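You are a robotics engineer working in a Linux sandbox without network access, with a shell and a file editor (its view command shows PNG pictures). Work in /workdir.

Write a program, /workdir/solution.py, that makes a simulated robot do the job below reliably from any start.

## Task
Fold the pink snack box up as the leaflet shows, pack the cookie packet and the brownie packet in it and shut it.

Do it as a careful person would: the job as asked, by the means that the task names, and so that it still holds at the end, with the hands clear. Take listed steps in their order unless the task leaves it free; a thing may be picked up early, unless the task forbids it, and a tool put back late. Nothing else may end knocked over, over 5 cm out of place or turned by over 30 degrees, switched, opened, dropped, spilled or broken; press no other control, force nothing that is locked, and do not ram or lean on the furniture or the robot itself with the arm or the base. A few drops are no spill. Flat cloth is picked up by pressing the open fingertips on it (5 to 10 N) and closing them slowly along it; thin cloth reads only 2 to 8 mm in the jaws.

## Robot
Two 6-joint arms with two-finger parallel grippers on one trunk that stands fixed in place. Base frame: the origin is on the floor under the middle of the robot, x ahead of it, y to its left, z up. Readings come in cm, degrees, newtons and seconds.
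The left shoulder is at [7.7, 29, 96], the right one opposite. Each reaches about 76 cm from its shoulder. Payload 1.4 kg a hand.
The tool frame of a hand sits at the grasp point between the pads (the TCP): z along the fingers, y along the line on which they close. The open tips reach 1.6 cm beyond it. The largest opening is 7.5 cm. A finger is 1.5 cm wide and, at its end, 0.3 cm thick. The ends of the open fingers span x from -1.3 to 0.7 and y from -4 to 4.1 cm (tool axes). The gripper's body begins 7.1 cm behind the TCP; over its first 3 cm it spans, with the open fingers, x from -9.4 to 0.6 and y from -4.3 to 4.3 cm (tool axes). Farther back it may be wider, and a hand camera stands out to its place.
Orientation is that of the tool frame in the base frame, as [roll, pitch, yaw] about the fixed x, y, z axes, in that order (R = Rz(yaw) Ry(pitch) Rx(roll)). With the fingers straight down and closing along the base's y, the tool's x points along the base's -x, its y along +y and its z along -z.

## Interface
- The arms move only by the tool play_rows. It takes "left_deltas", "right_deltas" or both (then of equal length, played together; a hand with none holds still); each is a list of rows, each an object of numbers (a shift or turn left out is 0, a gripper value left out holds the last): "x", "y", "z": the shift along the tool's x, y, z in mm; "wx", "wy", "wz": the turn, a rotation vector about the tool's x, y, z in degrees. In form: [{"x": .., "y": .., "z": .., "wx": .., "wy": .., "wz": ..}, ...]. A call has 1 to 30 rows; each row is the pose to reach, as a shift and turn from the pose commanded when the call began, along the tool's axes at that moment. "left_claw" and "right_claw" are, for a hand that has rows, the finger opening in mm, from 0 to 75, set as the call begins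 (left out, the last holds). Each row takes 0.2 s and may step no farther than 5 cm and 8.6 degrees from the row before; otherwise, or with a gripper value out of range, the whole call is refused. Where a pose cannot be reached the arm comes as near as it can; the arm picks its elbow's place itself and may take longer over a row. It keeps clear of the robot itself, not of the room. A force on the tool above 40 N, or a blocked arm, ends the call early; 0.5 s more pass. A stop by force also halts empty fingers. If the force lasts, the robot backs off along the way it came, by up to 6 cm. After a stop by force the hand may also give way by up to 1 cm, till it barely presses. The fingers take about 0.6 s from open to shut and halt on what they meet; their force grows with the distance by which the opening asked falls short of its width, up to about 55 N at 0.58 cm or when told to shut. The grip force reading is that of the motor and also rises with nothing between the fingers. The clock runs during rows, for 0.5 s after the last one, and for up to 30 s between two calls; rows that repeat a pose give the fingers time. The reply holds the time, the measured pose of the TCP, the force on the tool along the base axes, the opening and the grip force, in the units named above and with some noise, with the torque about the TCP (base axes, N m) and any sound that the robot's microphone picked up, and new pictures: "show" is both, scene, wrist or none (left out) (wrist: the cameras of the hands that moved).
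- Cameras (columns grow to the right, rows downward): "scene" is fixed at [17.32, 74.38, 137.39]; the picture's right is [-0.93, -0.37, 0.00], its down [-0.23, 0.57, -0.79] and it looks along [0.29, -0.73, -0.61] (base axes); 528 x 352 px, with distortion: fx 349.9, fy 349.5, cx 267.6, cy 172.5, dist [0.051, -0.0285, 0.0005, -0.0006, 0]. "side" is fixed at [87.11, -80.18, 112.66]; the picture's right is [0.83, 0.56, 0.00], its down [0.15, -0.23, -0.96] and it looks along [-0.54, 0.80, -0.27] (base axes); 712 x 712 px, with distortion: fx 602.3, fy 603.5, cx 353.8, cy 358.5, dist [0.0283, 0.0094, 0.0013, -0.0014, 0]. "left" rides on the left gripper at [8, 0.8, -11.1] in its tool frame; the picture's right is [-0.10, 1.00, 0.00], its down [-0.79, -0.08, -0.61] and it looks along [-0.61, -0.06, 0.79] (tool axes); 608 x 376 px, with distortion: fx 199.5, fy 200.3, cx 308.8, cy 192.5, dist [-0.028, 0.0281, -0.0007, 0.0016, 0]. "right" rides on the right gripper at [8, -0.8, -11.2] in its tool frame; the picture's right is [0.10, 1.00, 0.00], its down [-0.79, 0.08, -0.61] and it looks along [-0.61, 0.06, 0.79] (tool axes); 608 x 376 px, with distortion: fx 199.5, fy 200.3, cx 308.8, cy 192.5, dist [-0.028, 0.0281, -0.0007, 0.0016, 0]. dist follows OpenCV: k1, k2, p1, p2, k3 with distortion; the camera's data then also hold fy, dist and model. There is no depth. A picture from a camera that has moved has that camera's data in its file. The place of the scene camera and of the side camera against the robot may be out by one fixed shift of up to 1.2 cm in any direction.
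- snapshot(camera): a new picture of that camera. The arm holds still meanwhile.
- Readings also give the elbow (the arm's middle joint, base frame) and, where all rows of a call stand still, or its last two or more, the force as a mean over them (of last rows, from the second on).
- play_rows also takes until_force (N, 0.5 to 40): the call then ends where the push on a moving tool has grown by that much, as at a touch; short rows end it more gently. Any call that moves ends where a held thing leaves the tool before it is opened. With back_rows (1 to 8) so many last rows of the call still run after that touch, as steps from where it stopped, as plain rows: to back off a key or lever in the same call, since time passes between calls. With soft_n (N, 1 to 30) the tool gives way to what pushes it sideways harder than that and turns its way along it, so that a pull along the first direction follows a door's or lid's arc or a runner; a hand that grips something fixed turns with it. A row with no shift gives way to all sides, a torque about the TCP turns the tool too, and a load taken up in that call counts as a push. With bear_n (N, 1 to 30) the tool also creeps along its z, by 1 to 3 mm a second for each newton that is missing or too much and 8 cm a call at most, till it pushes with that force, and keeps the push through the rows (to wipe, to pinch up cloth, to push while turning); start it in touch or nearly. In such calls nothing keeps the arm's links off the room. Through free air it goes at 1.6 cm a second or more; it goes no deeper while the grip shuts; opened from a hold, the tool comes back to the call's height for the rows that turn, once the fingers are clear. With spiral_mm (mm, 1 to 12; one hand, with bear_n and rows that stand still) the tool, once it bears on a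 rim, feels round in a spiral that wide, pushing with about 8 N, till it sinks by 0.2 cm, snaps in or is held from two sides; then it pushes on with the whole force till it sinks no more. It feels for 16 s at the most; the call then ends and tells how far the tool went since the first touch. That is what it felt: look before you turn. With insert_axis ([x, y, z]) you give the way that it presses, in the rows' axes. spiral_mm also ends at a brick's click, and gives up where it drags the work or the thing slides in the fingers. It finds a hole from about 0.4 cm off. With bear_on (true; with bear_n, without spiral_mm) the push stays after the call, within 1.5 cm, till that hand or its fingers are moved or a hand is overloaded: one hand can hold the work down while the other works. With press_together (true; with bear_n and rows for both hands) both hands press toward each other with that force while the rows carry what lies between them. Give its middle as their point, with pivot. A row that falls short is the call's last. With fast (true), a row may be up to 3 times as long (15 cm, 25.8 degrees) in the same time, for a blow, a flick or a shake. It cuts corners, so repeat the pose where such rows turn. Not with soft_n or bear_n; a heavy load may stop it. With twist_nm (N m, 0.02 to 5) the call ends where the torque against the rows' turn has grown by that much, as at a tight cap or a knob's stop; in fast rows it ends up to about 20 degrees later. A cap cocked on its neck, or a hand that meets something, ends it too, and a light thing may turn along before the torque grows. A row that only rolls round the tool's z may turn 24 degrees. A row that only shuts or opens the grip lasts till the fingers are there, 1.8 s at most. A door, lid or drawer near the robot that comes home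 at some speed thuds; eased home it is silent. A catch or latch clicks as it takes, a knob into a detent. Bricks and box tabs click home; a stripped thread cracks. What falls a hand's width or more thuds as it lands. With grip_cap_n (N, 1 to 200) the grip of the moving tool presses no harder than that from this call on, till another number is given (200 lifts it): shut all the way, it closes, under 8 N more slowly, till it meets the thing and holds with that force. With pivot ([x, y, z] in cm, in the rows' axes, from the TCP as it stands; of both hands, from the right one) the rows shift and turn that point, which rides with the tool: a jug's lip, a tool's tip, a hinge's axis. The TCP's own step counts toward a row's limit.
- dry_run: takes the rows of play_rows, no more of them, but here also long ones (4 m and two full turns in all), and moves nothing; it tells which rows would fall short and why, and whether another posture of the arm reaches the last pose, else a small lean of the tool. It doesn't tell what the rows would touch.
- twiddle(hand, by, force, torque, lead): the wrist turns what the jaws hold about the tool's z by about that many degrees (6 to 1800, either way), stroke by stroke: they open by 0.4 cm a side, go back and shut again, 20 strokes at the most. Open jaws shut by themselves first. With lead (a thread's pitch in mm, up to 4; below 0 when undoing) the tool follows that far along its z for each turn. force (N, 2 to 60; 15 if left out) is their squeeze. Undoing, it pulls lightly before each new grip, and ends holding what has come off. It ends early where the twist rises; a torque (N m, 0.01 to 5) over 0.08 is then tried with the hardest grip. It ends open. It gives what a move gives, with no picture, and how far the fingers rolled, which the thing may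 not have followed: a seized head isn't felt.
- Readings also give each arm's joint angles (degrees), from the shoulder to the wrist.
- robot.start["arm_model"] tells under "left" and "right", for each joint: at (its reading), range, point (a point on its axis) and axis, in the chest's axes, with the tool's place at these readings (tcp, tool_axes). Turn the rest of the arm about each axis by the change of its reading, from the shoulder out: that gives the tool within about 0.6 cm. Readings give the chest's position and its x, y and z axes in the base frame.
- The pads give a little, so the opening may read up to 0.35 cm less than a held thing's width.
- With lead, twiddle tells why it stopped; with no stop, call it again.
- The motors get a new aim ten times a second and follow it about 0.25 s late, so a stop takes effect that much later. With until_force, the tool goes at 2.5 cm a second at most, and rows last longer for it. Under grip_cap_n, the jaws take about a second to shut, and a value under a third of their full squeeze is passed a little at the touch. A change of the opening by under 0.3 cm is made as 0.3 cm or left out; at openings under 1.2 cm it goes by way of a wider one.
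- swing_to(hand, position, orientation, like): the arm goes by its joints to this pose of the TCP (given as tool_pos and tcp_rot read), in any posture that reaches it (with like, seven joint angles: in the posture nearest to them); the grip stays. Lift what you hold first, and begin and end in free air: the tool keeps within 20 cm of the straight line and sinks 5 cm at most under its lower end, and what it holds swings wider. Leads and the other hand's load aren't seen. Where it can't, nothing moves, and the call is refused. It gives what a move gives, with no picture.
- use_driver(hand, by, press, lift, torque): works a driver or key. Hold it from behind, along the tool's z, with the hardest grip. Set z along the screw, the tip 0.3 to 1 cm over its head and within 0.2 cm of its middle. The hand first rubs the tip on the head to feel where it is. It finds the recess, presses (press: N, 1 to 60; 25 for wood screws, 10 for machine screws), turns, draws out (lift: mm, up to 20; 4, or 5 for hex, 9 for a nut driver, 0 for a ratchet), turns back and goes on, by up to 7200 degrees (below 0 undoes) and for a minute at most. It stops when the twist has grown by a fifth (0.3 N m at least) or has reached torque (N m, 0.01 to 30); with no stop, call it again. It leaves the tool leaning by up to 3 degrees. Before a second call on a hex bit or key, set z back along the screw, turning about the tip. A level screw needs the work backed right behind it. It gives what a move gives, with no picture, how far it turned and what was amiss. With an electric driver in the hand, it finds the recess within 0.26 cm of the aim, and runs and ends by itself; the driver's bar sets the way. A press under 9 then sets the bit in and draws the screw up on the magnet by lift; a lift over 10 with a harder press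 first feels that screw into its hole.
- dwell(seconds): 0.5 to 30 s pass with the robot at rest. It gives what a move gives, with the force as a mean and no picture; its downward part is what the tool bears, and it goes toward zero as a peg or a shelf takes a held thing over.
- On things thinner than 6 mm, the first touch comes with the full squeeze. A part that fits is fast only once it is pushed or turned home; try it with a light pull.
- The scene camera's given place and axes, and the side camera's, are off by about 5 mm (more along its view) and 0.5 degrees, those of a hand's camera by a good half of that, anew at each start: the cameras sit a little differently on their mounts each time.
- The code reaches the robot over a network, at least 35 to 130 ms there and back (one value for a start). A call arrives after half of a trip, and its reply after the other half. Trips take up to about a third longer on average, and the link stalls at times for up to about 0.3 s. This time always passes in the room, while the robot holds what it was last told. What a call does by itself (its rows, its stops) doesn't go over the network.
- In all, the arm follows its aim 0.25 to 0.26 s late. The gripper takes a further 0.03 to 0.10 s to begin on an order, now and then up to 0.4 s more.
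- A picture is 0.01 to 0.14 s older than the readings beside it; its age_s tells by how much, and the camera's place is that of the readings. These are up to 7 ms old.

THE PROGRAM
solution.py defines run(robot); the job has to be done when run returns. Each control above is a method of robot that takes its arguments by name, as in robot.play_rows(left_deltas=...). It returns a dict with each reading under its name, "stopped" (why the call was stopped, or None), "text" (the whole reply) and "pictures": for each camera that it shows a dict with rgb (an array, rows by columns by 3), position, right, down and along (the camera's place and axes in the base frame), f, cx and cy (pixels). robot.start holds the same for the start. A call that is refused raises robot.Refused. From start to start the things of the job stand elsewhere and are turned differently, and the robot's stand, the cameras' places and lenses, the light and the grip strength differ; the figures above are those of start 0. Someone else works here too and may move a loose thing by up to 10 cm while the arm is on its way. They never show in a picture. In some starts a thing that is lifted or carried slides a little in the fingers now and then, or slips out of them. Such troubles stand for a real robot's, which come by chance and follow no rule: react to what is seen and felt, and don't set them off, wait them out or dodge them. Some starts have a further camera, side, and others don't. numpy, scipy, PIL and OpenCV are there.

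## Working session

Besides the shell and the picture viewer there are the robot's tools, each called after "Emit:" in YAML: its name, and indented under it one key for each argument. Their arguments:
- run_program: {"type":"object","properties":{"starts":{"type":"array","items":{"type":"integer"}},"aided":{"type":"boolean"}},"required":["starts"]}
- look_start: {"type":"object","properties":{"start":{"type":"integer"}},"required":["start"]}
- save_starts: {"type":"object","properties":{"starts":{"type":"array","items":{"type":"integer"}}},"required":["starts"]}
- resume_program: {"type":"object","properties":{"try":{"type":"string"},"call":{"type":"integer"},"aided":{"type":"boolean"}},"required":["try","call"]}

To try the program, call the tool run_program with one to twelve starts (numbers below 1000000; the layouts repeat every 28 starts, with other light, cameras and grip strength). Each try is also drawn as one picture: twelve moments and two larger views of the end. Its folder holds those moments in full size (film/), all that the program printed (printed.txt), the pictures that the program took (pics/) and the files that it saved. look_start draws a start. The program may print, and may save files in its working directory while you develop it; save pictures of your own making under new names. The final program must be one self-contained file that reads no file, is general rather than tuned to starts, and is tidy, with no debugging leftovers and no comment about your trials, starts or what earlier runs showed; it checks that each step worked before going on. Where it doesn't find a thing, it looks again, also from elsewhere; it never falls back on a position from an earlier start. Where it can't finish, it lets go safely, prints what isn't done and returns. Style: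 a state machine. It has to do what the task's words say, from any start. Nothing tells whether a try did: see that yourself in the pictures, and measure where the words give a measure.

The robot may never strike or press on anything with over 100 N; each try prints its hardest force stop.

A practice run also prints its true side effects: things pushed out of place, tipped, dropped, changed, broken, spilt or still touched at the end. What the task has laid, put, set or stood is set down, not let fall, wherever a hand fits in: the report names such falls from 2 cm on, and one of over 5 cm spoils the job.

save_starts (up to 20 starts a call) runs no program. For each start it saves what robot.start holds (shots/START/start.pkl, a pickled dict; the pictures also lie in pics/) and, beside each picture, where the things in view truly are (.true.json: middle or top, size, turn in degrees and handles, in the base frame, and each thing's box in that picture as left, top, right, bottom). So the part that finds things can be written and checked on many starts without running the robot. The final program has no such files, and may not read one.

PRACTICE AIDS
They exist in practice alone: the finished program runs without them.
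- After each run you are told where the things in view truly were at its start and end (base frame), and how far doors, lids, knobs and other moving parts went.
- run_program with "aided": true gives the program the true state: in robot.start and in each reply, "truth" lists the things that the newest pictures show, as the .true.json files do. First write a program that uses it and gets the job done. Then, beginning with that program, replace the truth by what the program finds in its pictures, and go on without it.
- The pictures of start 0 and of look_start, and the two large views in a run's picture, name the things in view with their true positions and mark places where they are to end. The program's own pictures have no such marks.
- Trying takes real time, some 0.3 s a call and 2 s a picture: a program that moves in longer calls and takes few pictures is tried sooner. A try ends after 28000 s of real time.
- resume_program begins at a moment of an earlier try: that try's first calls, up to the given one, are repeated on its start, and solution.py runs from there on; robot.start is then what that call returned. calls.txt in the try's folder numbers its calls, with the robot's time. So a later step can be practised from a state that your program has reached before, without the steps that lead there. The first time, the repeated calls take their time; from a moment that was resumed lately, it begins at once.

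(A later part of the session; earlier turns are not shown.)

Emit:
run_program:
  starts: [0,1,2,6,8,9,10,13,16,17,22,27]
  aided: true

```text
start 0: the program ran to its end; ended at 248 s after 106 calls; force stops 0; side effects: snack box front is still touched; picture: runs/034_start0/film.png
truly, at the start (base frame, cm): pink snack box middle [38.4, 19.1, 76.1], turned -75.0 degrees; cookie packet middle [48.2, -19.8, 77.6], turned 12.0 degrees; pink snack box inside top [38.8, 19.2, 76.3], turned -75.0 degrees; brownie packet middle [56.8, -17.9, 77.6], turned 12.0 degrees; pink snack box front wall middle [30.0, 16.8, 76.1], turned to 0.0 degrees (shut 90.0, open 0.0); pink snack box right front ear middle [33.0, 6.0, 76.1], turned to -0.0 degrees (shut 90.0, open 0.0); pink snack box right outer wall middle [41.5, 8.1, 76.1], turned to 0.0 degrees (shut 90.0, open 0.0); pink snack box left front ear middle [27.1, 27.7, 76.1], turned to -0.0 degrees (shut 90.0, open 0.0); pink snack box right wall top middle [42.3, 5.2, 76.1], turned to 0.0 degrees (shut 90.0, open 0.0); pink snack box left outer wall middle [35.4, 30.2, 76.1], turned to 0.0 degrees (shut 90.0, open 0.0); pink snack box right inner wall middle [43.0, 2.3, 76.1], turned to 0.0 degrees (shut 90.0, open 0.0); pink snack box back wall middle [46.9, 21.5, 76.1], turned to -0.0 degrees (shut 90.0, open 0.0); pink snack box left wall top middle [34.6, 33.1, 76.1], turned to 0.0 degrees (shut 90.0, open 0.0); pink snack box right back ear middle [49.8, 10.6, 76.1], turned to 0.0 degrees (shut 90.0, open 0.0); pink snack box left inner wall middle [33.8, 35.9, 76.1], turned to 0.0 degrees (shut 90.0, open 0.0); pink snack box left back ear middle [43.8, 32.2, 76.1], turned to 0.0 degrees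 (shut 90.0, open 0.0)
truly, at the end (base frame, cm): pink snack box middle [40.5, 9.0, 76.2], turned -103.0 degrees; cookie packet middle [48.2, -19.8, 77.6], turned 12.0 degrees; pink snack box inside top [40.9, 8.9, 76.3], turned -103.0 degrees; brownie packet middle [56.8, -17.9, 77.6], turned 12.0 degrees; pink snack box front wall middle [34.5, 10.5, 78.8], turned to 88.9 degrees (shut 90.0, open 0.0); pink snack box left wall top middle [43.9, 23.1, 76.2], turned to -0.7 degrees (shut 90.0, open 0.0); pink snack box left inner wall middle [44.6, 26.0, 76.2], turned to 0.6 degrees (shut 90.0, open 0.0); pink snack box left outer wall middle [43.2, 20.2, 76.2], turned to 0.1 degrees (shut 90.0, open 0.0); pink snack box left back ear middle [50.2, 17.9, 78.7], turned to -25.7 degrees (shut 90.0, open 0.0); pink snack box right front ear middle [31.9, -0.4, 78.7], turned to 0.1 degrees (shut 90.0, open 0.0); pink snack box left front ear middle [39.0, 19.8, 78.7], turned to 53.0 degrees (shut 90.0, open 0.0); pink snack box left lid wing middle [48.7, 17.0, 87.6], turned to -0.3 degrees (shut 90.0, open 0.0); pink snack box right outer wall middle [37.8, -2.2, 76.2], turned to 0.1 degrees (shut 90.0, open 0.0); pink snack box back wall middle [46.5, 7.6, 78.8], turned to 90.3 degrees (shut 90.0, open 0.0); pink snack box right wall top middle [37.2, -5.1, 76.2], turned to 0.0 degrees (shut 90.0, open 0.0); pink snack box lid middle [46.4, 7.6, 87.4], turned to 0.1 degrees (shut 90.0, open 0.0)
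truly, parts that move: pink snack box front wall turns from 90 (shut) to 0 (open) degrees: 0 at the start, -3.7 to 89 on the way, 88.9 at the end; pink snack box right front ear turns from 90 (shut) to 0 (open) degrees: -0 at the start, -0 to 0.1 on the way, 0.1 at the end; pink snack box right outer wall turns from 90 (shut) to 0 (open) degrees: 0 at the start, -0.1 to 0.5 on the way, 0.1 at the end; pink snack box left front ear turns from 90 (shut) to 0 (open) degrees: -0 at the start, -0 to 106.9 on the way, 53 at the end; pink snack box right wall top turns from 90 (shut) to 0 (open) degrees: 0 at the start, 0 to 0 on the way, 0 at the end; pink snack box left outer wall turns from 90 (shut) to 0 (open) degrees: 0 at the start, -0.5 to 1.3 on the way, 0.1 at the end; pink snack box right inner wall turns from 90 (shut) to 0 (open) degrees: 0 at the start, 0 to 0 on the way, 0 at the end; pink snack box back wall turns from 90 (shut) to 0 (open) degrees: -0 at the start, -0.3 to 153.9 on the way, 90.3 at the end

start 1: the program ran to its end; ended at 360 s after 127 calls; force stops 0; side effects: snack box on the floor; snack plate was pushed out of place; picture: runs/034_start1/film.png
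truly, at the start (base frame, cm): pink snack box middle [52.3, 18.4, 76.1], turned 7.0 degrees; cookie packet middle [49.4, -10.4, 77.6], turned 112.0 degrees; pink snack box inside top [52.2, 18.8, 76.3], turned 7.0 degrees; brownie packet middle [46.2, -2.2, 77.6], turned 112.0 degrees; pink snack box left inner wall middle [35.0, 16.3, 76.1], turned to 0.0 degrees (shut 90.0, open 0.0); pink snack box left back ear middle [40.1, 25.7, 76.1], turned to 0.0 degrees (shut 90.0, open 0.0); pink snack box left wall top middle [37.9, 16.7, 76.1], turned to 0.0 degrees (shut 90.0, open 0.0); pink snack box left outer wall middle [40.9, 17.0, 76.1], turned to 0.0 degrees (shut 90.0, open 0.0); pink snack box left lid wing middle [40.6, 34.7, 76.1], turned to 0.0 degrees (shut 90.0, open 0.0); pink snack box left front ear middle [42.2, 8.4, 76.1], turned to -0.0 degrees (shut 90.0, open 0.0); pink snack box back wall middle [51.2, 27.2, 76.1], turned to -0.0 degrees (shut 90.0, open 0.0); pink snack box lid middle [50.2, 35.7, 76.1], turned to 0.0 degrees (shut 90.0, open 0.0); pink snack box front wall middle [53.4, 9.7, 76.1], turned to 0.0 degrees (shut 90.0, open 0.0); pink snack box tuck flap middle [49.2, 43.9, 76.1], turned to -0.0 degrees (shut 90.0, open 0.0); pink snack box right lid wing middle [59.7, 37.1, 76.1], turned to 0.0 degrees (shut 90.0, open 0.0); pink snack box right back ear middle [62.3, 28.4, 76.1], turned to 0.0 degrees (shut 90.0, open 0.0)
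truly, at the end (base frame, cm): pink snack box middle [36.5, 57.5, 5.5], turned 44.0 degrees; cookie packet middle [43.8, -13.0, 77.6], turned 159.0 degrees; brownie packet middle [35.8, -9.8, 77.6], turned 157.0 degrees; snack board middle [39.7, -11.5, 76.3], turned 159.0 degrees; maroon gift middle [76.1, 50.9, 79.2], turned -91.0 degrees; gift with a red bow middle [76.0, 50.7, 85.9], turned -89.0 degrees; snack box leaflet middle [82.7, 22.7, 87.5], turned -89.0 degrees
truly, parts that move: pink snack box left inner wall turns from 90 (shut) to 0 (open) degrees: 0 at the start, 0 to 0.1 on the way, 0.1 at the end; pink snack box left back ear turns from 90 (shut) to 0 (open) degrees: 0 at the start, 0 to 0.1 on the way, 0 at the end; pink snack box left wall top turns from 90 (shut) to 0 (open) degrees: 0 at the start, 0 to 0.3 on the way, 0.3 at the end; pink snack box left outer wall turns from 90 (shut) to 0 (open) degrees: 0 at the start, 0 to 1.5 on the way, 0.7 at the end; pink snack box left lid wing turns from 90 (shut) to 0 (open) degrees: 0 at the start, 0 to 0.1 on the way, 0.1 at the end; pink snack box left front ear turns from 90 (shut) to 0 (open) degrees: -0 at the start, -0 to 103.5 on the way, 55.4 at the end; pink snack box back wall turns from 90 (shut) to 0 (open) degrees: -0 at the start, -0.2 to 0.1 on the way, 0.1 at the end; pink snack box lid turns from 90 (shut) to 0 (open) degrees: 0 at the start, 0 to 0 on the way, 0 at the end

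start 2: the program ran to its end; ended at 256 s after 103 calls; force stops 0; side effects: snack box front is still touched; picture: runs/034_start2/film.png
truly, at the start (base frame, cm): pink snack box middle [44.7, 10.7, 76.1], turned -98.0 degrees; cookie packet middle [51.8, -16.6, 77.6], turned -33.0 degrees; pink snack box inside top [45.1, 10.7, 76.3], turned -98.0 degrees; brownie packet middle [59.1, -21.4, 77.6], turned -33.0 degrees; pink snack box left front ear middle [37.7, 23.0, 76.1], turned to -0.0 degrees (shut 90.0, open 0.0); pink snack box left inner wall middle [47.2, 28.0, 76.1], turned to 0.0 degrees (shut 90.0, open 0.0); pink snack box left wall top middle [46.8, 25.1, 76.1], turned to 0.0 degrees (shut 90.0, open 0.0); pink snack box left outer wall middle [46.3, 22.1, 76.1], turned to 0.0 degrees (shut 90.0, open 0.0); pink snack box front wall middle [36.0, 12.0, 76.1], turned to 0.0 degrees (shut 90.0, open 0.0); pink snack box left back ear middle [54.9, 20.6, 76.1], turned to 0.0 degrees (shut 90.0, open 0.0)
truly, at the end (base frame, cm): pink snack box middle [42.6, 8.0, 76.1], turned -105.0 degrees; cookie packet middle [51.8, -16.6, 77.6], turned -33.0 degrees; pink snack box inside top [43.0, 7.9, 76.3], turned -105.0 degrees; brownie packet middle [59.1, -21.4, 77.6], turned -33.0 degrees; pink snack box left inner wall middle [47.2, 24.8, 76.2], turned to 0.5 degrees (shut 90.0, open 0.0); pink snack box left wall top middle [46.4, 22.0, 76.2], turned to -0.6 degrees (shut 90.0, open 0.0); pink snack box front wall middle [36.7, 9.6, 78.8], turned to 89.3 degrees (shut 90.0, open 0.0); pink snack box left outer wall middle [45.6, 19.1, 76.2], turned to 0.1 degrees (shut 90.0, open 0.0); pink snack box left front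 ear middle [41.4, 18.7, 78.7], turned to 55.4 degrees (shut 90.0, open 0.0); pink snack box right front ear middle [33.8, -1.2, 78.7], turned to 0.2 degrees (shut 90.0, open 0.0); pink snack box left back ear middle [52.4, 16.8, 78.7], turned to -20.7 degrees (shut 90.0, open 0.0); pink snack box left lid wing middle [51.0, 15.7, 87.6], turned to 0.0 degrees (shut 90.0, open 0.0); pink snack box right outer wall middle [39.6, -3.1, 76.2], turned to 0.0 degrees (shut 90.0, open 0.0); pink snack box back wall middle [48.6, 6.4, 78.8], turned to 89.7 degrees (shut 90.0, open 0.0); pink snack box right wall top middle [38.9, -6.0, 76.2], turned to -0.0 degrees (shut 90.0, open 0.0); pink snack box lid middle [48.5, 6.4, 87.4], turned to 1.0 degrees (shut 90.0, open 0.0)
truly, parts that move: pink snack box left front ear turns from 90 (shut) to 0 (open) degrees: -0 at the start, -0 to 107.2 on the way, 55.4 at the end; pink snack box left inner wall turns from 90 (shut) to 0 (open) degrees: 0 at the start, 0 to 0.7 on the way, 0.5 at the end; pink snack box left wall top turns from 90 (shut) to 0 (open) degrees: 0 at the start, -0.6 to 0.1 on the way, -0.6 at the end; pink snack box left outer wall turns from 90 (shut) to 0 (open) degrees: 0 at the start, -0.1 to 0.7 on the way, 0.1 at the end; pink snack box front wall turns from 90 (shut) to 0 (open) degrees: 0 at the start, -3.4 to 89.4 on the way, 89.3 at the end; pink snack box left back ear turns from 90 (shut) to 0 (open) degrees: 0 at the start, -43.6 to 0 on the way, -20.7 at the end; pink snack box back wall turns from 90 (shut) to 0 (open) degrees: -0 at the start, -0.3 to 152.4 on the way, 89.7 at the end; pink snack box right outer wall turns from 90 (shut) to 0 (open) degrees: 0 at the start, 0 to 0.5 on the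 way, 0 at the end

start 6: the program ran to its end; ended at 261 s after 105 calls; force stops 0; side effects: snack box front is still touched; picture: runs/034_start6/film.png
truly, at the start (base frame, cm): pink snack box middle [39.7, 29.4, 76.1], turned -90.0 degrees; cookie packet middle [41.9, -5.6, 77.6], turned -39.0 degrees; pink snack box inside top [40.1, 29.4, 76.3], turned -90.0 degrees; brownie packet middle [48.7, -11.2, 77.6], turned -39.0 degrees; pink snack box front wall middle [30.9, 29.4, 76.1], turned to 0.0 degrees (shut 90.0, open 0.0); pink snack box left front ear middle [31.0, 40.6, 76.1], turned to -0.0 degrees (shut 90.0, open 0.0); pink snack box left outer wall middle [39.7, 40.9, 76.1], turned to 0.0 degrees (shut 90.0, open 0.0); pink snack box left wall top middle [39.7, 43.9, 76.1], turned to 0.0 degrees (shut 90.0, open 0.0); pink snack box left inner wall middle [39.7, 46.8, 76.1], turned to 0.0 degrees (shut 90.0, open 0.0); pink snack box right front ear middle [31.0, 18.2, 76.1], turned to -0.0 degrees (shut 90.0, open 0.0); pink snack box back wall middle [48.5, 29.4, 76.1], turned to -0.0 degrees (shut 90.0, open 0.0); pink snack box left back ear middle [48.3, 40.6, 76.1], turned to 0.0 degrees (shut 90.0, open 0.0); pink snack box right outer wall middle [39.7, 17.9, 76.1], turned to 0.0 degrees (shut 90.0, open 0.0); pink snack box right wall top middle [39.7, 14.9, 76.1], turned to 0.0 degrees (shut 90.0, open 0.0); pink snack box right back ear middle [48.3, 18.2, 76.1], turned to 0.0 degrees (shut 90.0, open 0.0); pink snack box right inner wall middle [39.7, 12.0, 76.1], turned to 0.0 degrees (shut 90.0, open 0.0)
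truly, at the end (base frame, cm): pink snack box middle [38.0, 16.5, 76.1], turned -110.0 degrees; cookie packet middle [41.6, -7.5, 77.6], turned -35.0 degrees; pink snack box inside top [38.3, 16.4, 76.3], turned -110.0 degrees; brownie packet middle [48.8, -12.5, 77.6], turned -34.0 degrees; pink snack box front wall middle [32.1, 18.6, 78.8], turned to 89.2 degrees (shut 90.0, open 0.0); pink snack box left wall top middle [42.9, 30.1, 76.2], turned to -0.7 degrees (shut 90.0, open 0.0); pink snack box left inner wall middle [43.9, 32.9, 76.2], turned to 0.6 degrees (shut 90.0, open 0.0); pink snack box left outer wall middle [41.9, 27.3, 76.2], turned to 0.1 degrees (shut 90.0, open 0.0); pink snack box left back ear middle [48.1, 24.8, 78.6], turned to -1.3 degrees (shut 90.0, open 0.0); pink snack box right front ear middle [28.3, 8.1, 78.7], turned to 0.3 degrees (shut 90.0, open 0.0); pink snack box left front ear middle [37.7, 27.2, 78.7], turned to 57.3 degrees (shut 90.0, open 0.0); pink snack box right outer wall middle [34.0, 5.7, 76.2], turned to 0.0 degrees (shut 90.0, open 0.0); pink snack box left lid wing middle [50.6, 22.2, 86.8], turned to -1.4 degrees (shut 90.0, open 0.0); pink snack box right wall top middle [33.0, 2.9, 76.2], turned to 0.0 degrees (shut 90.0, open 0.0); pink snack box back wall middle [44.2, 14.2, 78.8], turned to 79.5 degrees (shut 90.0, open 0.0); pink snack box right back ear middle [40.4, 3.7, 78.6], turned to -1.3 degrees (shut 90.0, open 0.0)
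truly, parts that move: pink snack box front wall turns from 90 (shut) to 0 (open) degrees: 0 at the start, -3.9 to 89.3 on the way, 89.2 at the end; pink snack box left front ear turns from 90 (shut) to 0 (open) degrees: -0 at the start, -0 to 107.2 on the way, 57.3 at the end; pink snack box left outer wall turns from 90 (shut) to 0 (open) degrees: 0 at the start, -0.1 to 1.4 on the way, 0.1 at the end; pink snack box left wall top turns from 90 (shut) to 0 (open) degrees: 0 at the start, -0.7 to 0.2 on the way, -0.7 at the end; pink snack box left inner wall turns from 90 (shut) to 0 (open) degrees: 0 at the start, 0 to 0.8 on the way, 0.6 at the end; pink snack box right front ear turns from 90 (shut) to 0 (open) degrees: -0 at the start, -0 to 0.3 on the way, 0.3 at the end; pink snack box back wall turns from 90 (shut) to 0 (open) degrees: -0 at the start, -0.3 to 142.6 on the way, 79.5 at the end; pink snack box left back ear turns from 90 (shut) to 0 (open) degrees: 0 at the start, -13.9 to 0.1 on the way, -1.3 at the end

start 8: the program ran to its end; ended at 325 s after 107 calls; force stops 0; side effects: snack box on the floor; picture: runs/034_start8/film.png
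truly, at the start (base frame, cm): pink snack box middle [48.5, 16.5, 76.1], turned -88.0 degrees; cookie packet middle [46.7, -12.0, 77.6], turned -6.0 degrees; pink snack box inside top [48.9, 16.6, 76.3], turned -88.0 degrees; brownie packet middle [55.5, -13.0, 77.6], turned -6.0 degrees; pink snack box front wall middle [39.7, 16.2, 76.1], turned to 0.0 degrees (shut 90.0, open 0.0); pink snack box left front ear middle [39.4, 27.4, 76.1], turned to -0.0 degrees (shut 90.0, open 0.0); pink snack box right front ear middle [40.2, 5.0, 76.1], turned to -0.0 degrees (shut 90.0, open 0.0); pink snack box left outer wall middle [48.1, 28.0, 76.1], turned to 0.0 degrees (shut 90.0, open 0.0); pink snack box left wall top middle [47.9, 31.0, 76.1], turned to 0.0 degrees (shut 90.0, open 0.0); pink snack box left inner wall middle [47.8, 34.0, 76.1], turned to 0.0 degrees (shut 90.0, open 0.0); pink snack box right outer wall middle [48.9, 5.1, 76.1], turned to 0.0 degrees (shut 90.0, open 0.0); pink snack box right wall top middle [49.0, 2.1, 76.1], turned to 0.0 degrees (shut 90.0, open 0.0); pink snack box right inner wall middle [49.1, -0.9, 76.1], turned to 0.0 degrees (shut 90.0, open 0.0); pink snack box back wall middle [57.3, 16.9, 76.1], turned to -0.0 degrees (shut 90.0, open 0.0); pink snack box left back ear middle [56.7, 28.1, 76.1], turned to 0.0 degrees (shut 90.0, open 0.0); pink snack box right back ear middle [57.6, 5.7, 76.1], turned to 0.0 degrees (shut 90.0, open 0.0)
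truly, at the end (base frame, cm): pink snack box middle [43.6, 19.4, 0.2], turned 74.0 degrees; cookie packet middle [45.7, -14.9, 77.6], turned 5.0 degrees; pink snack box inside top [43.2, 19.5, 0.3], turned 74.0 degrees; brownie packet middle [54.5, -14.2, 77.6], turned 4.0 degrees; snack board middle [50.1, -14.6, 76.3], turned 5.0 degrees; maroon gift middle [81.1, 45.9, 79.2], turned -91.0 degrees; gift with a red bow middle [81.0, 45.7, 85.9], turned -89.0 degrees; snack box leaflet middle [88.4, 17.9, 87.5], turned -91.0 degrees
truly, parts that move: pink snack box front wall turns from 90 (shut) to 0 (open) degrees: 0 at the start, -3.1 to 0.1 on the way, -0.5 at the end; pink snack box left front ear turns from 90 (shut) to 0 (open) degrees: -0 at the start, -0 to 100.8 on the way, 53.6 at the end; pink snack box right front ear turns from 90 (shut) to 0 (open) degrees: -0 at the start, -0 to 0.3 on the way, 0.2 at the end; pink snack box left outer wall turns from 90 (shut) to 0 (open) degrees: 0 at the start, 0 to 1.1 on the way, 0.5 at the end; pink snack box left wall top turns from 90 (shut) to 0 (open) degrees: 0 at the start, 0 to 0.4 on the way, 0.4 at the end; pink snack box left inner wall turns from 90 (shut) to 0 (open) degrees: 0 at the start, 0 to 0.2 on the way, 0.2 at the end; pink snack box right outer wall turns from 90 (shut) to 0 (open) degrees: 0 at the start, 0 to 0.6 on the way, 0.5 at the end; pink snack box right wall top turns from 90 (shut) to 0 (open) degrees: 0 at the start, 0 to 0.1 on the way, 0.1 at the end

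start 9: the program ran to its end; ended at 295 s after 127 calls; force stops 0; side effects: snack box front is still touched; picture: runs/034_start9/film.png
truly, at the start (base frame, cm): pink snack box middle [46.0, 13.7, 76.1], turned 51.0 degrees; cookie packet middle [55.0, -12.1, 77.6], turned 179.0 degrees; pink snack box inside top [45.7, 14.0, 76.3], turned 51.0 degrees; brownie packet middle [46.2, -11.9, 77.6], turned 179.0 degrees; pink snack box back wall middle [39.1, 19.2, 76.1], turned to -0.0 degrees (shut 90.0, open 0.0); pink snack box lid middle [32.3, 24.6, 76.1], turned to 0.0 degrees (shut 90.0, open 0.0); pink snack box left lid wing middle [26.2, 17.2, 76.1], turned to 0.0 degrees (shut 90.0, open 0.0); pink snack box left back ear middle [32.2, 10.4, 76.1], turned to 0.0 degrees (shut 90.0, open 0.0); pink snack box tuck flap middle [25.9, 29.8, 76.1], turned to 0.0 degrees (shut 90.0, open 0.0); pink snack box right lid wing middle [38.2, 32.3, 76.1], turned to 0.0 degrees (shut 90.0, open 0.0); pink snack box right back ear middle [46.2, 27.9, 76.1], turned to 0.0 degrees (shut 90.0, open 0.0); pink snack box left outer wall middle [38.8, 4.7, 76.1], turned to 0.0 degrees (shut 90.0, open 0.0); pink snack box left wall top middle [36.9, 2.4, 76.1], turned to 0.0 degrees (shut 90.0, open 0.0); pink snack box left inner wall middle [35.1, 0.1, 76.1], turned to 0.0 degrees (shut 90.0, open 0.0); pink snack box right outer wall middle [53.2, 22.7, 76.1], turned to 0.0 degrees (shut 90.0, open 0.0); pink snack box right wall top middle [55.0, 25.0, 76.1], turned to 0.0 degrees (shut 90.0, open 0.0)
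truly, at the end (base frame, cm): pink snack box middle [38.5, 14.1, 76.2], turned -98.0 degrees; cookie packet middle [54.5, -12.9, 77.6], turned -175.0 degrees; pink snack box inside top [38.9, 14.0, 76.3], turned -98.0 degrees; brownie packet middle [45.8, -13.5, 77.6], turned -176.0 degrees; pink snack box front wall middle [32.3, 14.9, 78.8], turned to 89.0 degrees (shut 90.0, open 0.0); pink snack box left wall top middle [40.4, 28.4, 76.2], turned to -0.7 degrees (shut 90.0, open 0.0); pink snack box left inner wall middle [40.8, 31.3, 76.2], turned to 0.6 degrees (shut 90.0, open 0.0); pink snack box left outer wall middle [40.0, 25.5, 76.2], turned to 0.3 degrees (shut 90.0, open 0.0); pink snack box right front ear middle [30.9, 3.8, 78.8], turned to 0.3 degrees (shut 90.0, open 0.0); pink snack box left back ear middle [47.0, 24.1, 78.6], turned to -18.8 degrees (shut 90.0, open 0.0); pink snack box left front ear middle [35.9, 24.5, 78.7], turned to 57.3 degrees (shut 90.0, open 0.0); pink snack box left lid wing middle [46.1, 22.8, 87.6], turned to 0.0 degrees (shut 90.0, open 0.0); pink snack box right outer wall middle [36.9, 2.7, 76.2], turned to 0.0 degrees (shut 90.0, open 0.0); pink snack box right wall top middle [36.5, -0.3, 76.2], turned to 0.0 degrees (shut 90.0, open 0.0); pink snack box back wall middle [44.6, 13.3, 78.8], turned to 88.6 degrees (shut 90.0, open 0.0); pink snack box lid middle [44.8, 13.3, 87.5], turned to 0.6 degrees (shut 90.0, open 0.0)
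truly, parts that move: pink snack box back wall turns from 90 (shut) to 0 (open) degrees: -0 at the start, -0.7 to 151.3 on the way, 88.6 at the end; pink snack box lid turns from 90 (shut) to 0 (open) degrees: 0 at the start, 0 to 4.1 on the way, 0.6 at the end; pink snack box left lid wing turns from 90 (shut) to 0 (open) degrees: 0 at the start, 0 to 0 on the way, 0 at the end; pink snack box left back ear turns from 90 (shut) to 0 (open) degrees: 0 at the start, -40 to 0.1 on the way, -18.8 at the end; pink snack box tuck flap turns from 90 (shut) to 0 (open) degrees: 0 at the start, -1.3 to 0 on the way, -1.2 at the end; pink snack box right lid wing turns from 90 (shut) to 0 (open) degrees: 0 at the start, 0 to 11.7 on the way, 5.4 at the end; pink snack box right back ear turns from 90 (shut) to 0 (open) degrees: 0 at the start, -40 to 0.7 on the way, -18.9 at the end; pink snack box left outer wall turns from 90 (shut) to 0 (open) degrees: 0 at the start, -0.2 to 1.4 on the way, 0.3 at the end

start 10: the program ran to its end; ended at 323 s after 122 calls; force stops 1, the hardest at 40 N; side effects: snack plate was pushed out of place; snack box left inner is still touched; picture: runs/034_start10/film.png
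truly, at the start (base frame, cm): pink snack box middle [42.9, 21.1, 76.1], turned -13.0 degrees; cookie packet middle [33.3, -7.1, 77.6], turned 27.0 degrees; pink snack box inside top [43.0, 21.5, 76.3], turned -13.0 degrees; brownie packet middle [41.2, -3.0, 77.6], turned 27.0 degrees; pink snack box left wall top middle [28.8, 24.4, 76.1], turned to 0.0 degrees (shut 90.0, open 0.0); pink snack box left outer wall middle [31.7, 23.7, 76.1], turned to 0.0 degrees (shut 90.0, open 0.0); pink snack box left inner wall middle [25.9, 25.0, 76.1], turned to 0.0 degrees (shut 90.0, open 0.0); pink snack box left back ear middle [33.9, 32.1, 76.1], turned to 0.0 degrees (shut 90.0, open 0.0); pink snack box left front ear middle [30.0, 15.2, 76.1], turned to -0.0 degrees (shut 90.0, open 0.0); pink snack box back wall middle [44.9, 29.7, 76.1], turned to -0.0 degrees (shut 90.0, open 0.0); pink snack box left lid wing middle [37.5, 40.5, 76.1], turned to 0.0 degrees (shut 90.0, open 0.0); pink snack box front wall middle [40.9, 12.6, 76.1], turned to 0.0 degrees (shut 90.0, open 0.0); pink snack box lid middle [46.8, 38.1, 76.1], turned to 0.0 degrees (shut 90.0, open 0.0); pink snack box right outer wall middle [54.1, 18.5, 76.1], turned to 0.0 degrees (shut 90.0, open 0.0); pink snack box right back ear middle [55.8, 27.0, 76.1], turned to 0.0 degrees (shut 90.0, open 0.0); pink snack box right front ear middle [51.9, 10.1, 76.1], turned to -0.0 degrees (shut 90.0, open 0.0)
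truly, at the end (base frame, cm): pink snack box middle [36.0, 24.2, 76.2], turned -128.0 degrees; cookie packet middle [28.1, -11.7, 77.6], turned 59.0 degrees; pink snack box inside top [36.3, 23.9, 76.3], turned -128.0 degrees; brownie packet middle [32.6, -4.2, 77.6], turned 59.0 degrees; pink snack box left wall top middle [44.9, 35.5, 76.1], turned to -0.1 degrees (shut 90.0, open 0.0); pink snack box left inner wall middle [46.7, 37.9, 76.2], turned to 0.2 degrees (shut 90.0, open 0.0); pink snack box left outer wall middle [43.1, 33.2, 76.2], turned to 0.0 degrees (shut 90.0, open 0.0); pink snack box left back ear middle [48.6, 28.5, 78.4], turned to 1.0 degrees (shut 90.0, open 0.0); pink snack box front wall middle [29.4, 29.3, 77.6], turned to 34.2 degrees (shut 90.0, open 0.0); pink snack box right front ear middle [22.6, 20.4, 77.6], turned to 0.7 degrees (shut 90.0, open 0.0); pink snack box right outer wall middle [28.9, 15.1, 76.2], turned to 0.0 degrees (shut 90.0, open 0.0); pink snack box left front ear middle [36.7, 36.3, 79.4], turned to 55.8 degrees (shut 90.0, open 0.0); pink snack box right wall top middle [27.0, 12.8, 76.2], turned to 0.0 degrees (shut 90.0, open 0.0); pink snack box right inner wall middle [25.2, 10.4, 76.2], turned to 0.1 degrees (shut 90.0, open 0.0); pink snack box back wall middle [41.8, 19.6, 78.5], turned to 61.6 degrees (shut 90.0, open 0.0); pink snack box right back ear middle [34.8, 10.8, 78.4], turned to 0.7 degrees (shut 90.0, open 0.0)
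truly, parts that move: pink snack box left wall top turns from 90 (shut) to 0 (open) degrees: 0 at the start, -0.6 to 0.2 on the way, -0.1 at the end; pink snack box left outer wall turns from 90 (shut) to 0 (open) degrees: 0 at the start, -0.4 to 1.1 on the way, 0 at the end; pink snack box left inner wall turns from 90 (shut) to 0 (open) degrees: 0 at the start, 0 to 0.7 on the way, 0.2 at the end; pink snack box left back ear turns from 90 (shut) to 0 (open) degrees: 0 at the start, 0 to 1 on the way, 1 at the end; pink snack box left front ear turns from 90 (shut) to 0 (open) degrees: -0 at the start, -0 to 104.7 on the way, 55.8 at the end; pink snack box back wall turns from 90 (shut) to 0 (open) degrees: -0 at the start, -0.2 to 115.4 on the way, 61.6 at the end; pink snack box left lid wing turns from 90 (shut) to 0 (open) degrees: 0 at the start, -2.1 to 0 on the way, -1.4 at the end; pink snack box front wall turns from 90 (shut) to 0 (open) degrees: 0 at the start, -3.6 to 86.1 on the way, 34.2 at the end

start 13: the program ran to its end; ended at 269 s after 105 calls; force stops 0; side effects: snack box front is still touched; picture: runs/034_start13/film.png
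truly, at the start (base frame, cm): pink snack box middle [48.6, 23.2, 76.1], turned -91.0 degrees; cookie packet middle [44.6, -12.4, 77.6], turned 10.0 degrees; pink snack box inside top [49.0, 23.2, 76.3], turned -91.0 degrees; brownie packet middle [53.2, -10.9, 77.6], turned 10.0 degrees; pink snack box front wall middle [39.8, 23.3, 76.1], turned to 0.0 degrees (shut 90.0, open 0.0); pink snack box left front ear middle [40.0, 34.5, 76.1], turned to -0.0 degrees (shut 90.0, open 0.0); pink snack box right front ear middle [39.8, 12.1, 76.1], turned to -0.0 degrees (shut 90.0, open 0.0); pink snack box left outer wall middle [48.7, 34.7, 76.1], turned to 0.0 degrees (shut 90.0, open 0.0); pink snack box left wall top middle [48.8, 37.7, 76.1], turned to 0.0 degrees (shut 90.0, open 0.0); pink snack box right outer wall middle [48.5, 11.7, 76.1], turned to 0.0 degrees (shut 90.0, open 0.0); pink snack box left inner wall middle [48.8, 40.6, 76.1], turned to 0.0 degrees (shut 90.0, open 0.0); pink snack box right wall top middle [48.5, 8.7, 76.1], turned to 0.0 degrees (shut 90.0, open 0.0); pink snack box right inner wall middle [48.4, 5.8, 76.1], turned to 0.0 degrees (shut 90.0, open 0.0); pink snack box back wall middle [57.4, 23.1, 76.1], turned to -0.0 degrees (shut 90.0, open 0.0); pink snack box left back ear middle [57.4, 34.3, 76.1], turned to 0.0 degrees (shut 90.0, open 0.0); pink snack box right back ear middle [57.2, 11.9, 76.1], turned to 0.0 degrees (shut 90.0, open 0.0)
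truly, at the end (base frame, cm): pink snack box middle [48.8, 16.0, 76.2], turned -105.0 degrees; cookie packet middle [44.6, -12.5, 77.6], turned 10.0 degrees; pink snack box inside top [49.2, 15.9, 76.3], turned -105.0 degrees; brownie packet middle [53.2, -11.0, 77.6], turned 10.0 degrees; pink snack box front wall middle [42.8, 17.6, 78.8], turned to 88.4 degrees (shut 90.0, open 0.0); pink snack box left wall top middle [52.5, 30.0, 76.2], turned to -0.6 degrees (shut 90.0, open 0.0); pink snack box left inner wall middle [53.3, 32.9, 76.2], turned to 0.6 degrees (shut 90.0, open 0.0); pink snack box left outer wall middle [51.7, 27.1, 76.2], turned to 0.2 degrees (shut 90.0, open 0.0); pink snack box left back ear middle [58.7, 24.6, 78.7], turned to -30.5 degrees (shut 90.0, open 0.0); pink snack box right front ear middle [39.9, 6.8, 78.7], turned to 0.2 degrees (shut 90.0, open 0.0); pink snack box left front ear middle [47.4, 27.1, 78.7], turned to 47.7 degrees (shut 90.0, open 0.0); pink snack box left lid wing middle [56.7, 23.9, 87.6], turned to -0.8 degrees (shut 90.0, open 0.0); pink snack box right outer wall middle [45.8, 4.9, 76.2], turned to -0.0 degrees (shut 90.0, open 0.0); pink snack box back wall middle [54.6, 14.5, 78.8], turned to 92.6 degrees (shut 90.0, open 0.0); pink snack box right wall top middle [45.0, 2.0, 76.1], turned to 0.0 degrees (shut 90.0, open 0.0); pink snack box lid middle [54.1, 14.6, 87.4], turned to 0.8 degrees (shut 90.0, open 0.0)
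truly, parts that move: pink snack box front wall turns from 90 (shut) to 0 (open) degrees: 0 at the start, -3.5 to 88.6 on the way, 88.4 at the end; pink snack box left front ear turns from 90 (shut) to 0 (open) degrees: -0 at the start, -0 to 106 on the way, 47.7 at the end; pink snack box right front ear turns from 90 (shut) to 0 (open) degrees: -0 at the start, -0 to 0.2 on the way, 0.2 at the end; pink snack box left outer wall turns from 90 (shut) to 0 (open) degrees: 0 at the start, -0.5 to 1.1 on the way, 0.2 at the end; pink snack box left wall top turns from 90 (shut) to 0 (open) degrees: 0 at the start, -0.7 to 0.5 on the way, -0.6 at the end; pink snack box right outer wall turns from 90 (shut) to 0 (open) degrees: 0 at the start, -0.2 to 0.8 on the way, -0 at the end; pink snack box left inner wall turns from 90 (shut) to 0 (open) degrees: 0 at the start, 0 to 0.8 on the way, 0.6 at the end; pink snack box right wall top turns from 90 (shut) to 0 (open) degrees: 0 at the start, 0 to 0 on the way, 0 at the end

start 16: the program ran to its end; ended at 118 s after 60 calls; force stops 0; side effects: none; picture: runs/034_start16/film.png
truly, at the start (base frame, cm): pink snack box middle [41.1, 29.8, 76.1], turned -121.0 degrees; cookie packet middle [48.7, -6.4, 77.6], turned 80.0 degrees; pink snack box inside top [41.5, 29.6, 76.3], turned -121.0 degrees; brownie packet middle [50.1, 2.3, 77.6], turned 80.0 degrees; pink snack box right front ear middle [28.0, 24.6, 76.1], turned to -0.0 degrees (shut 90.0, open 0.0); pink snack box front wall middle [33.6, 34.3, 76.1], turned to 0.0 degrees (shut 90.0, open 0.0); pink snack box right outer wall middle [35.3, 20.0, 76.1], turned to 0.0 degrees (shut 90.0, open 0.0); pink snack box right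 wall top middle [33.7, 17.4, 76.1], turned to 0.0 degrees (shut 90.0, open 0.0); pink snack box right inner wall middle [32.2, 14.9, 76.1], turned to 0.0 degrees (shut 90.0, open 0.0); pink snack box left front ear middle [39.4, 43.9, 76.1], turned to -0.0 degrees (shut 90.0, open 0.0); pink snack box right back ear middle [42.9, 15.8, 76.1], turned to 0.0 degrees (shut 90.0, open 0.0); pink snack box back wall middle [48.7, 25.3, 76.1], turned to -0.0 degrees (shut 90.0, open 0.0); pink snack box left outer wall middle [47.0, 39.7, 76.1], turned to 0.0 degrees (shut 90.0, open 0.0); pink snack box left wall top middle [48.5, 42.3, 76.1], turned to 0.0 degrees (shut 90.0, open 0.0); pink snack box left back ear middle [54.3, 35.0, 76.1], turned to 0.0 degrees (shut 90.0, open 0.0); pink snack box left inner wall middle [50.0, 44.8, 76.1], turned to 0.0 degrees (shut 90.0, open 0.0)
truly, at the end (base frame, cm): pink snack box middle [39.8, 23.6, 76.2], turned -105.0 degrees; cookie packet middle [49.0, -6.8, 77.6], turned 77.0 degrees; pink snack box inside top [40.2, 23.5, 76.3], turned -105.0 degrees; brownie packet middle [51.0, 1.8, 77.6], turned 77.0 degrees; pink snack box right lid wing middle [54.3, 9.8, 76.2], turned to 0.3 degrees (shut 90.0, open 0.0); pink snack box left front ear middle [34.1, 35.5, 78.5], turned to 58.4 degrees (shut 90.0, open 0.0); pink snack box right back ear middle [45.3, 10.6, 76.2], turned to 0.0 degrees (shut 90.0, open 0.0); pink snack box front wall middle [31.3, 25.9, 76.2], turned to 1.3 degrees (shut 90.0, open 0.0); pink snack box lid middle [56.7, 19.1, 76.2], turned to 0.3 degrees (shut 90.0, open 0.0); pink snack box back wall middle [48.3, 21.3, 76.2], turned to -0.0 degrees (shut 90.0, open 0.0); snack board middle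 [50.1, -2.5, 76.3], turned 77.0 degrees; pink snack box tuck flap middle [64.6, 17.0, 76.2], turned to 0.0 degrees (shut 90.0, open 0.0); pink snack box left outer wall middle [42.8, 34.7, 76.2], turned to 0.1 degrees (shut 90.0, open 0.0); pink snack box left wall top middle [43.6, 37.6, 76.2], turned to -0.0 degrees (shut 90.0, open 0.0); pink snack box right outer wall middle [36.8, 12.5, 76.2], turned to 0.0 degrees (shut 90.0, open 0.0); pink snack box right front ear middle [28.5, 15.1, 76.2], turned to 0.0 degrees (shut 90.0, open 0.0)
truly, parts that move: pink snack box right front ear turns from 90 (shut) to 0 (open) degrees: -0 at the start, -0 to -0 on the way, 0 at the end; pink snack box front wall turns from 90 (shut) to 0 (open) degrees: 0 at the start, -0.5 to 5.6 on the way, 1.3 at the end; pink snack box right outer wall turns from 90 (shut) to 0 (open) degrees: 0 at the start, 0 to 0 on the way, 0 at the end; pink snack box right wall top turns from 90 (shut) to 0 (open) degrees: 0 at the start, 0 to 0 on the way, 0 at the end; pink snack box right inner wall turns from 90 (shut) to 0 (open) degrees: 0 at the start, 0 to 0 on the way, -0 at the end; pink snack box left front ear turns from 90 (shut) to 0 (open) degrees: -0 at the start, -0 to 108.6 on the way, 58.4 at the end; pink snack box right back ear turns from 90 (shut) to 0 (open) degrees: 0 at the start, -0.1 to 0.2 on the way, 0 at the end; pink snack box back wall turns from 90 (shut) to 0 (open) degrees: -0 at the start, -0 to 1.6 on the way, -0 at the end

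start 17: the program ran to its end; ended at 258 s after 109 calls; force stops 0; side effects: snack box front is still touched; picture: runs/034_start17/film.png
truly, at the start (base frame, cm): pink snack box middle [40.1, 16.3, 76.1], turned -98.0 degrees; cookie packet middle [44.8, -19.6, 77.6], turned 144.0 degrees; pink snack box inside top [40.5, 16.2, 76.3], turned -98.0 degrees; brownie packet middle [37.7, -14.4, 77.6], turned 144.0 degrees; pink snack box left front ear middle [33.0, 28.5, 76.1], turned to -0.0 degrees (shut 90.0, open 0.0); pink snack box left inner wall middle [42.4, 33.6, 76.1], turned to 0.0 degrees (shut 90.0, open 0.0); pink snack box left wall top middle [42.0, 30.6, 76.1], turned to 0.0 degrees (shut 90.0, open 0.0); pink snack box left outer wall middle [41.6, 27.7, 76.1], turned to 0.0 degrees (shut 90.0, open 0.0); pink snack box front wall middle [31.4, 17.4, 76.1], turned to 0.0 degrees (shut 90.0, open 0.0); snack board middle [41.3, -17.0, 76.3], turned 144.0 degrees; pink snack box left back ear middle [50.2, 26.2, 76.1], turned to 0.0 degrees (shut 90.0, open 0.0)
truly, at the end (base frame, cm): pink snack box middle [40.1, 13.3, 76.1], turned -98.0 degrees; cookie packet middle [44.7, -20.4, 77.6], turned 149.0 degrees; pink snack box inside top [40.5, 13.2, 76.3], turned -98.0 degrees; brownie packet middle [37.1, -15.9, 77.6], turned 149.0 degrees; pink snack box left wall top middle [42.1, 27.6, 76.2], turned to -0.7 degrees (shut 90.0, open 0.0); pink snack box left inner wall middle [42.5, 30.5, 76.2], turned to 0.6 degrees (shut 90.0, open 0.0); pink snack box front wall middle [34.0, 14.1, 78.8], turned to 89.5 degrees (shut 90.0, open 0.0); pink snack box left outer wall middle [41.7, 24.7, 76.2], turned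 to 0.1 degrees (shut 90.0, open 0.0); pink snack box right front ear middle [32.5, 3.0, 78.7], turned to 0.3 degrees (shut 90.0, open 0.0); pink snack box left front ear middle [37.7, 23.7, 78.7], turned to 57.0 degrees (shut 90.0, open 0.0); pink snack box left back ear middle [48.7, 23.2, 78.7], turned to -20.1 degrees (shut 90.0, open 0.0); pink snack box right outer wall middle [38.6, 1.9, 76.2], turned to 0.0 degrees (shut 90.0, open 0.0); pink snack box left lid wing middle [47.6, 22.0, 87.6], turned to 0.0 degrees (shut 90.0, open 0.0); pink snack box right wall top middle [38.2, -1.1, 76.2], turned to 0.0 degrees (shut 90.0, open 0.0); pink snack box back wall middle [46.3, 12.4, 78.8], turned to 89.5 degrees (shut 90.0, open 0.0); pink snack box lid middle [46.3, 12.4, 87.4], turned to 0.7 degrees (shut 90.0, open 0.0)
truly, parts that move: pink snack box left front ear turns from 90 (shut) to 0 (open) degrees: -0 at the start, -0 to 107.6 on the way, 57 at the end; pink snack box left inner wall turns from 90 (shut) to 0 (open) degrees: 0 at the start, 0 to 0.8 on the way, 0.6 at the end; pink snack box left wall top turns from 90 (shut) to 0 (open) degrees: 0 at the start, -0.7 to 0.5 on the way, -0.7 at the end; pink snack box left outer wall turns from 90 (shut) to 0 (open) degrees: 0 at the start, -0.1 to 1.6 on the way, 0.1 at the end; pink snack box front wall turns from 90 (shut) to 0 (open) degrees: 0 at the start, -3.6 to 89.5 on the way, 89.5 at the end; pink snack box left back ear turns from 90 (shut) to 0 (open) degrees: 0 at the start, -41.8 to 0.1 on the way, -20.1 at the end; pink snack box back wall turns from 90 (shut) to 0 (open) degrees: -0 at the start, -0.2 to 151.9 on the way, 89.5 at the end; pink snack box left lid wing turns from 90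 (shut) to 0 (open) degrees: 0 at the start, 0 to 0 on the way, 0 at the end

start 22: the program ran to its end; ended at 261 s after 103 calls; force stops 0; side effects: snack box front is still touched; picture: runs/034_start22/film.png
truly, at the start (base frame, cm): pink snack box middle [32.9, 28.9, 76.1], turned -86.0 degrees; cookie packet middle [38.5, -7.6, 77.6], turned -38.0 degrees; pink snack box inside top [33.3, 28.9, 76.3], turned -86.0 degrees; brownie packet middle [45.4, -13.0, 77.6], turned -38.0 degrees; pink snack box front wall middle [24.1, 28.3, 76.1], turned to 0.0 degrees (shut 90.0, open 0.0); pink snack box right outer wall middle [33.7, 17.4, 76.1], turned to 0.0 degrees (shut 90.0, open 0.0); pink snack box right front ear middle [25.0, 17.1, 76.1], turned to -0.0 degrees (shut 90.0, open 0.0); pink snack box back wall middle [41.7, 29.5, 76.1], turned to -0.0 degrees (shut 90.0, open 0.0); pink snack box right wall top middle [33.9, 14.4, 76.1], turned to 0.0 degrees (shut 90.0, open 0.0); pink snack box left front ear middle [23.5, 39.5, 76.1], turned to -0.0 degrees (shut 90.0, open 0.0); pink snack box left outer wall middle [32.1, 40.4, 76.1], turned to 0.0 degrees (shut 90.0, open 0.0); pink snack box right back ear middle [42.3, 18.3, 76.1], turned to 0.0 degrees (shut 90.0, open 0.0); pink snack box right inner wall middle [34.1, 11.5, 76.1], turned to 0.0 degrees (shut 90.0, open 0.0); pink snack box left wall top middle [31.9, 43.3, 76.1], turned to 0.0 degrees (shut 90.0, open 0.0); pink snack box left back ear middle [40.8, 40.7, 76.1], turned to 0.0 degrees (shut 90.0, open 0.0); pink snack box left inner wall middle [31.7, 46.3, 76.1], turned to 0.0 degrees (shut 90.0, open 0.0)
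truly, at the end (base frame, cm): pink snack box middle [37.1, 17.1, 76.1], turned -108.0 degrees; cookie packet middle [38.5, -7.6, 77.6], turned -38.0 degrees; pink snack box inside top [37.5, 17.0, 76.3], turned -108.0 degrees; brownie packet middle [45.4, -13.0, 77.6], turned -38.0 degrees; pink snack box front wall middle [31.2, 19.1, 78.8], turned to 89.6 degrees (shut 90.0, open 0.0); pink snack box left wall top middle [41.7, 30.9, 76.2], turned to -0.7 degrees (shut 90.0, open 0.0); pink snack box left inner wall middle [42.6, 33.6, 76.2], turned to 0.6 degrees (shut 90.0, open 0.0); pink snack box left outer wall middle [40.7, 28.0, 76.2], turned to 0.1 degrees (shut 90.0, open 0.0); pink snack box left back ear middle [47.7, 24.9, 78.7], turned to -34.2 degrees (shut 90.0, open 0.0); pink snack box right front ear middle [27.7, 8.4, 78.7], turned to 1.1 degrees (shut 90.0, open 0.0); pink snack box left front ear middle [36.3, 28.4, 78.7], turned to 43.4 degrees (shut 90.0, open 0.0); pink snack box left lid wing middle [45.8, 24.4, 87.6], turned to -0.4 degrees (shut 90.0, open 0.0); pink snack box right outer wall middle [33.4, 6.2, 76.2], turned to 0.0 degrees (shut 90.0, open 0.0); pink snack box back wall middle [42.9, 15.2, 78.8], turned to 91.1 degrees (shut 90.0, open 0.0); pink snack box right wall top middle [32.5, 3.4, 76.2], turned to 0.0 degrees (shut 90.0, open 0.0); pink snack box lid middle [42.7, 15.2, 87.4], turned to 0.0 degrees (shut 90.0, open 0.0)
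truly, parts that move: pink snack box front wall turns from 90 (shut) to 0 (open) degrees: 0 at the start, -3.5 to 90 on the way, 89.6 at the end; pink snack box right outer wall turns from 90 (shut) to 0 (open) degrees: 0 at the start, 0 to 0.9 on the way, 0 at the end; pink snack box right front ear turns from 90 (shut) to 0 (open) degrees: -0 at the start, -0 to 1.3 on the way, 1.1 at the end; pink snack box back wall turns from 90 (shut) to 0 (open) degrees: -0 at the start, -0.3 to 159.7 on the way, 91.1 at the end; pink snack box right wall top turns from 90 (shut) to 0 (open) degrees: 0 at the start, 0 to 0 on the way, 0 at the end; pink snack box left front ear turns from 90 (shut) to 0 (open) degrees: -0 at the start, -0 to 103.6 on the way, 43.4 at the end; pink snack box left outer wall turns from 90 (shut) to 0 (open) degrees: 0 at the start, -0.1 to 1 on the way, 0.1 at the end; pink snack box right back ear turns from 90 (shut) to 0 (open) degrees: 0 at the start, -67.9 to 0.2 on the way, -33.8 at the end

start 27: the program ran to its end; ended at 292 s after 124 calls; force stops 0; side effects: snack box front is still touched; picture: runs/034_start27/film.png
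truly, at the start (base frame, cm): pink snack box middle [51.6, 2.1, 76.1], turned 29.0 degrees; cookie packet middle [52.8, -20.5, 77.6], turned -50.0 degrees; pink snack box inside top [51.4, 2.5, 76.3], turned 29.0 degrees; brownie packet middle [58.4, -27.3, 77.6], turned -50.0 degrees; pink snack box tuck flap middle [39.3, 24.7, 76.1], turned to -0.0 degrees (shut 90.0, open 0.0); pink snack box lid middle [43.3, 17.4, 76.1], turned to 0.0 degrees (shut 90.0, open 0.0); pink snack box left lid wing middle [34.7, 13.0, 76.1], turned to 0.0 degrees (shut 90.0, open 0.0); pink snack box right lid wing middle [51.6, 22.2, 76.1], turned to 0.0 degrees (shut 90.0, open 0.0); pink snack box back wall middle [47.4, 9.8, 76.1], turned to -0.0 degrees (shut 90.0, open 0.0)
truly, at the end (base frame, cm): pink snack box middle [41.5, 3.9, 76.2], turned -106.0 degrees; cookie packet middle [48.3, -24.6, 77.6], turned -29.0 degrees; pink snack box inside top [41.9, 3.8, 76.3], turned -106.0 degrees; brownie packet middle [56.0, -28.8, 77.6], turned -28.0 degrees; pink snack box front wall middle [35.5, 5.6, 78.8], turned to 88.7 degrees (shut 90.0, open 0.0); pink snack box left wall top middle [45.5, 17.8, 76.2], turned to -0.6 degrees (shut 90.0, open 0.0); pink snack box left inner wall middle [46.4, 20.6, 76.2], turned to 0.5 degrees (shut 90.0, open 0.0); pink snack box left outer wall middle [44.7, 14.9, 76.2], turned to 0.1 degrees (shut 90.0, open 0.0); pink snack box right front ear middle [32.4, -5.2, 78.7], turned to 0.3 degrees (shut 90.0, open 0.0); pink snack box left front ear middle [40.3, 15.0, 78.7], turned to 46.6 degrees (shut 90.0, open 0.0); pink snack box left back ear middle [51.6, 12.3, 78.7], turned to -27.9 degrees (shut 90.0, open 0.0); pink snack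 box left lid wing middle [49.8, 11.5, 87.6], turned to -0.9 degrees (shut 90.0, open 0.0); pink snack box right outer wall middle [38.3, -7.2, 76.2], turned to 0.0 degrees (shut 90.0, open 0.0); pink snack box back wall middle [47.3, 2.2, 78.8], turned to 91.3 degrees (shut 90.0, open 0.0); pink snack box right wall top middle [37.5, -10.0, 76.2], turned to 0.0 degrees (shut 90.0, open 0.0); pink snack box lid middle [47.1, 2.2, 87.4], turned to 0.2 degrees (shut 90.0, open 0.0)
truly, parts that move: pink snack box tuck flap turns from 90 (shut) to 0 (open) degrees: -0 at the start, -4.3 to 0.3 on the way, 0.3 at the end; pink snack box lid turns from 90 (shut) to 0 (open) degrees: 0 at the start, -0.1 to 7.2 on the way, 0.2 at the end; pink snack box left lid wing turns from 90 (shut) to 0 (open) degrees: 0 at the start, -1 to 0 on the way, -0.9 at the end; pink snack box right lid wing turns from 90 (shut) to 0 (open) degrees: 0 at the start, 0 to 9.8 on the way, 1.4 at the end; pink snack box back wall turns from 90 (shut) to 0 (open) degrees: -0 at the start, -0.1 to 155.8 on the way, 91.3 at the end; pink snack box right back ear turns from 90 (shut) to 0 (open) degrees: 0 at the start, -54.8 to 0.6 on the way, -27.9 at the end; pink snack box left back ear turns from 90 (shut) to 0 (open) degrees: 0 at the start, -54.8 to 0 on the way, -27.9 at the end; pink snack box front wall turns from 90 (shut) to 0 (open) degrees: 0 at the start, -3.1 to 88.8 on the way, 88.7 at the end
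```

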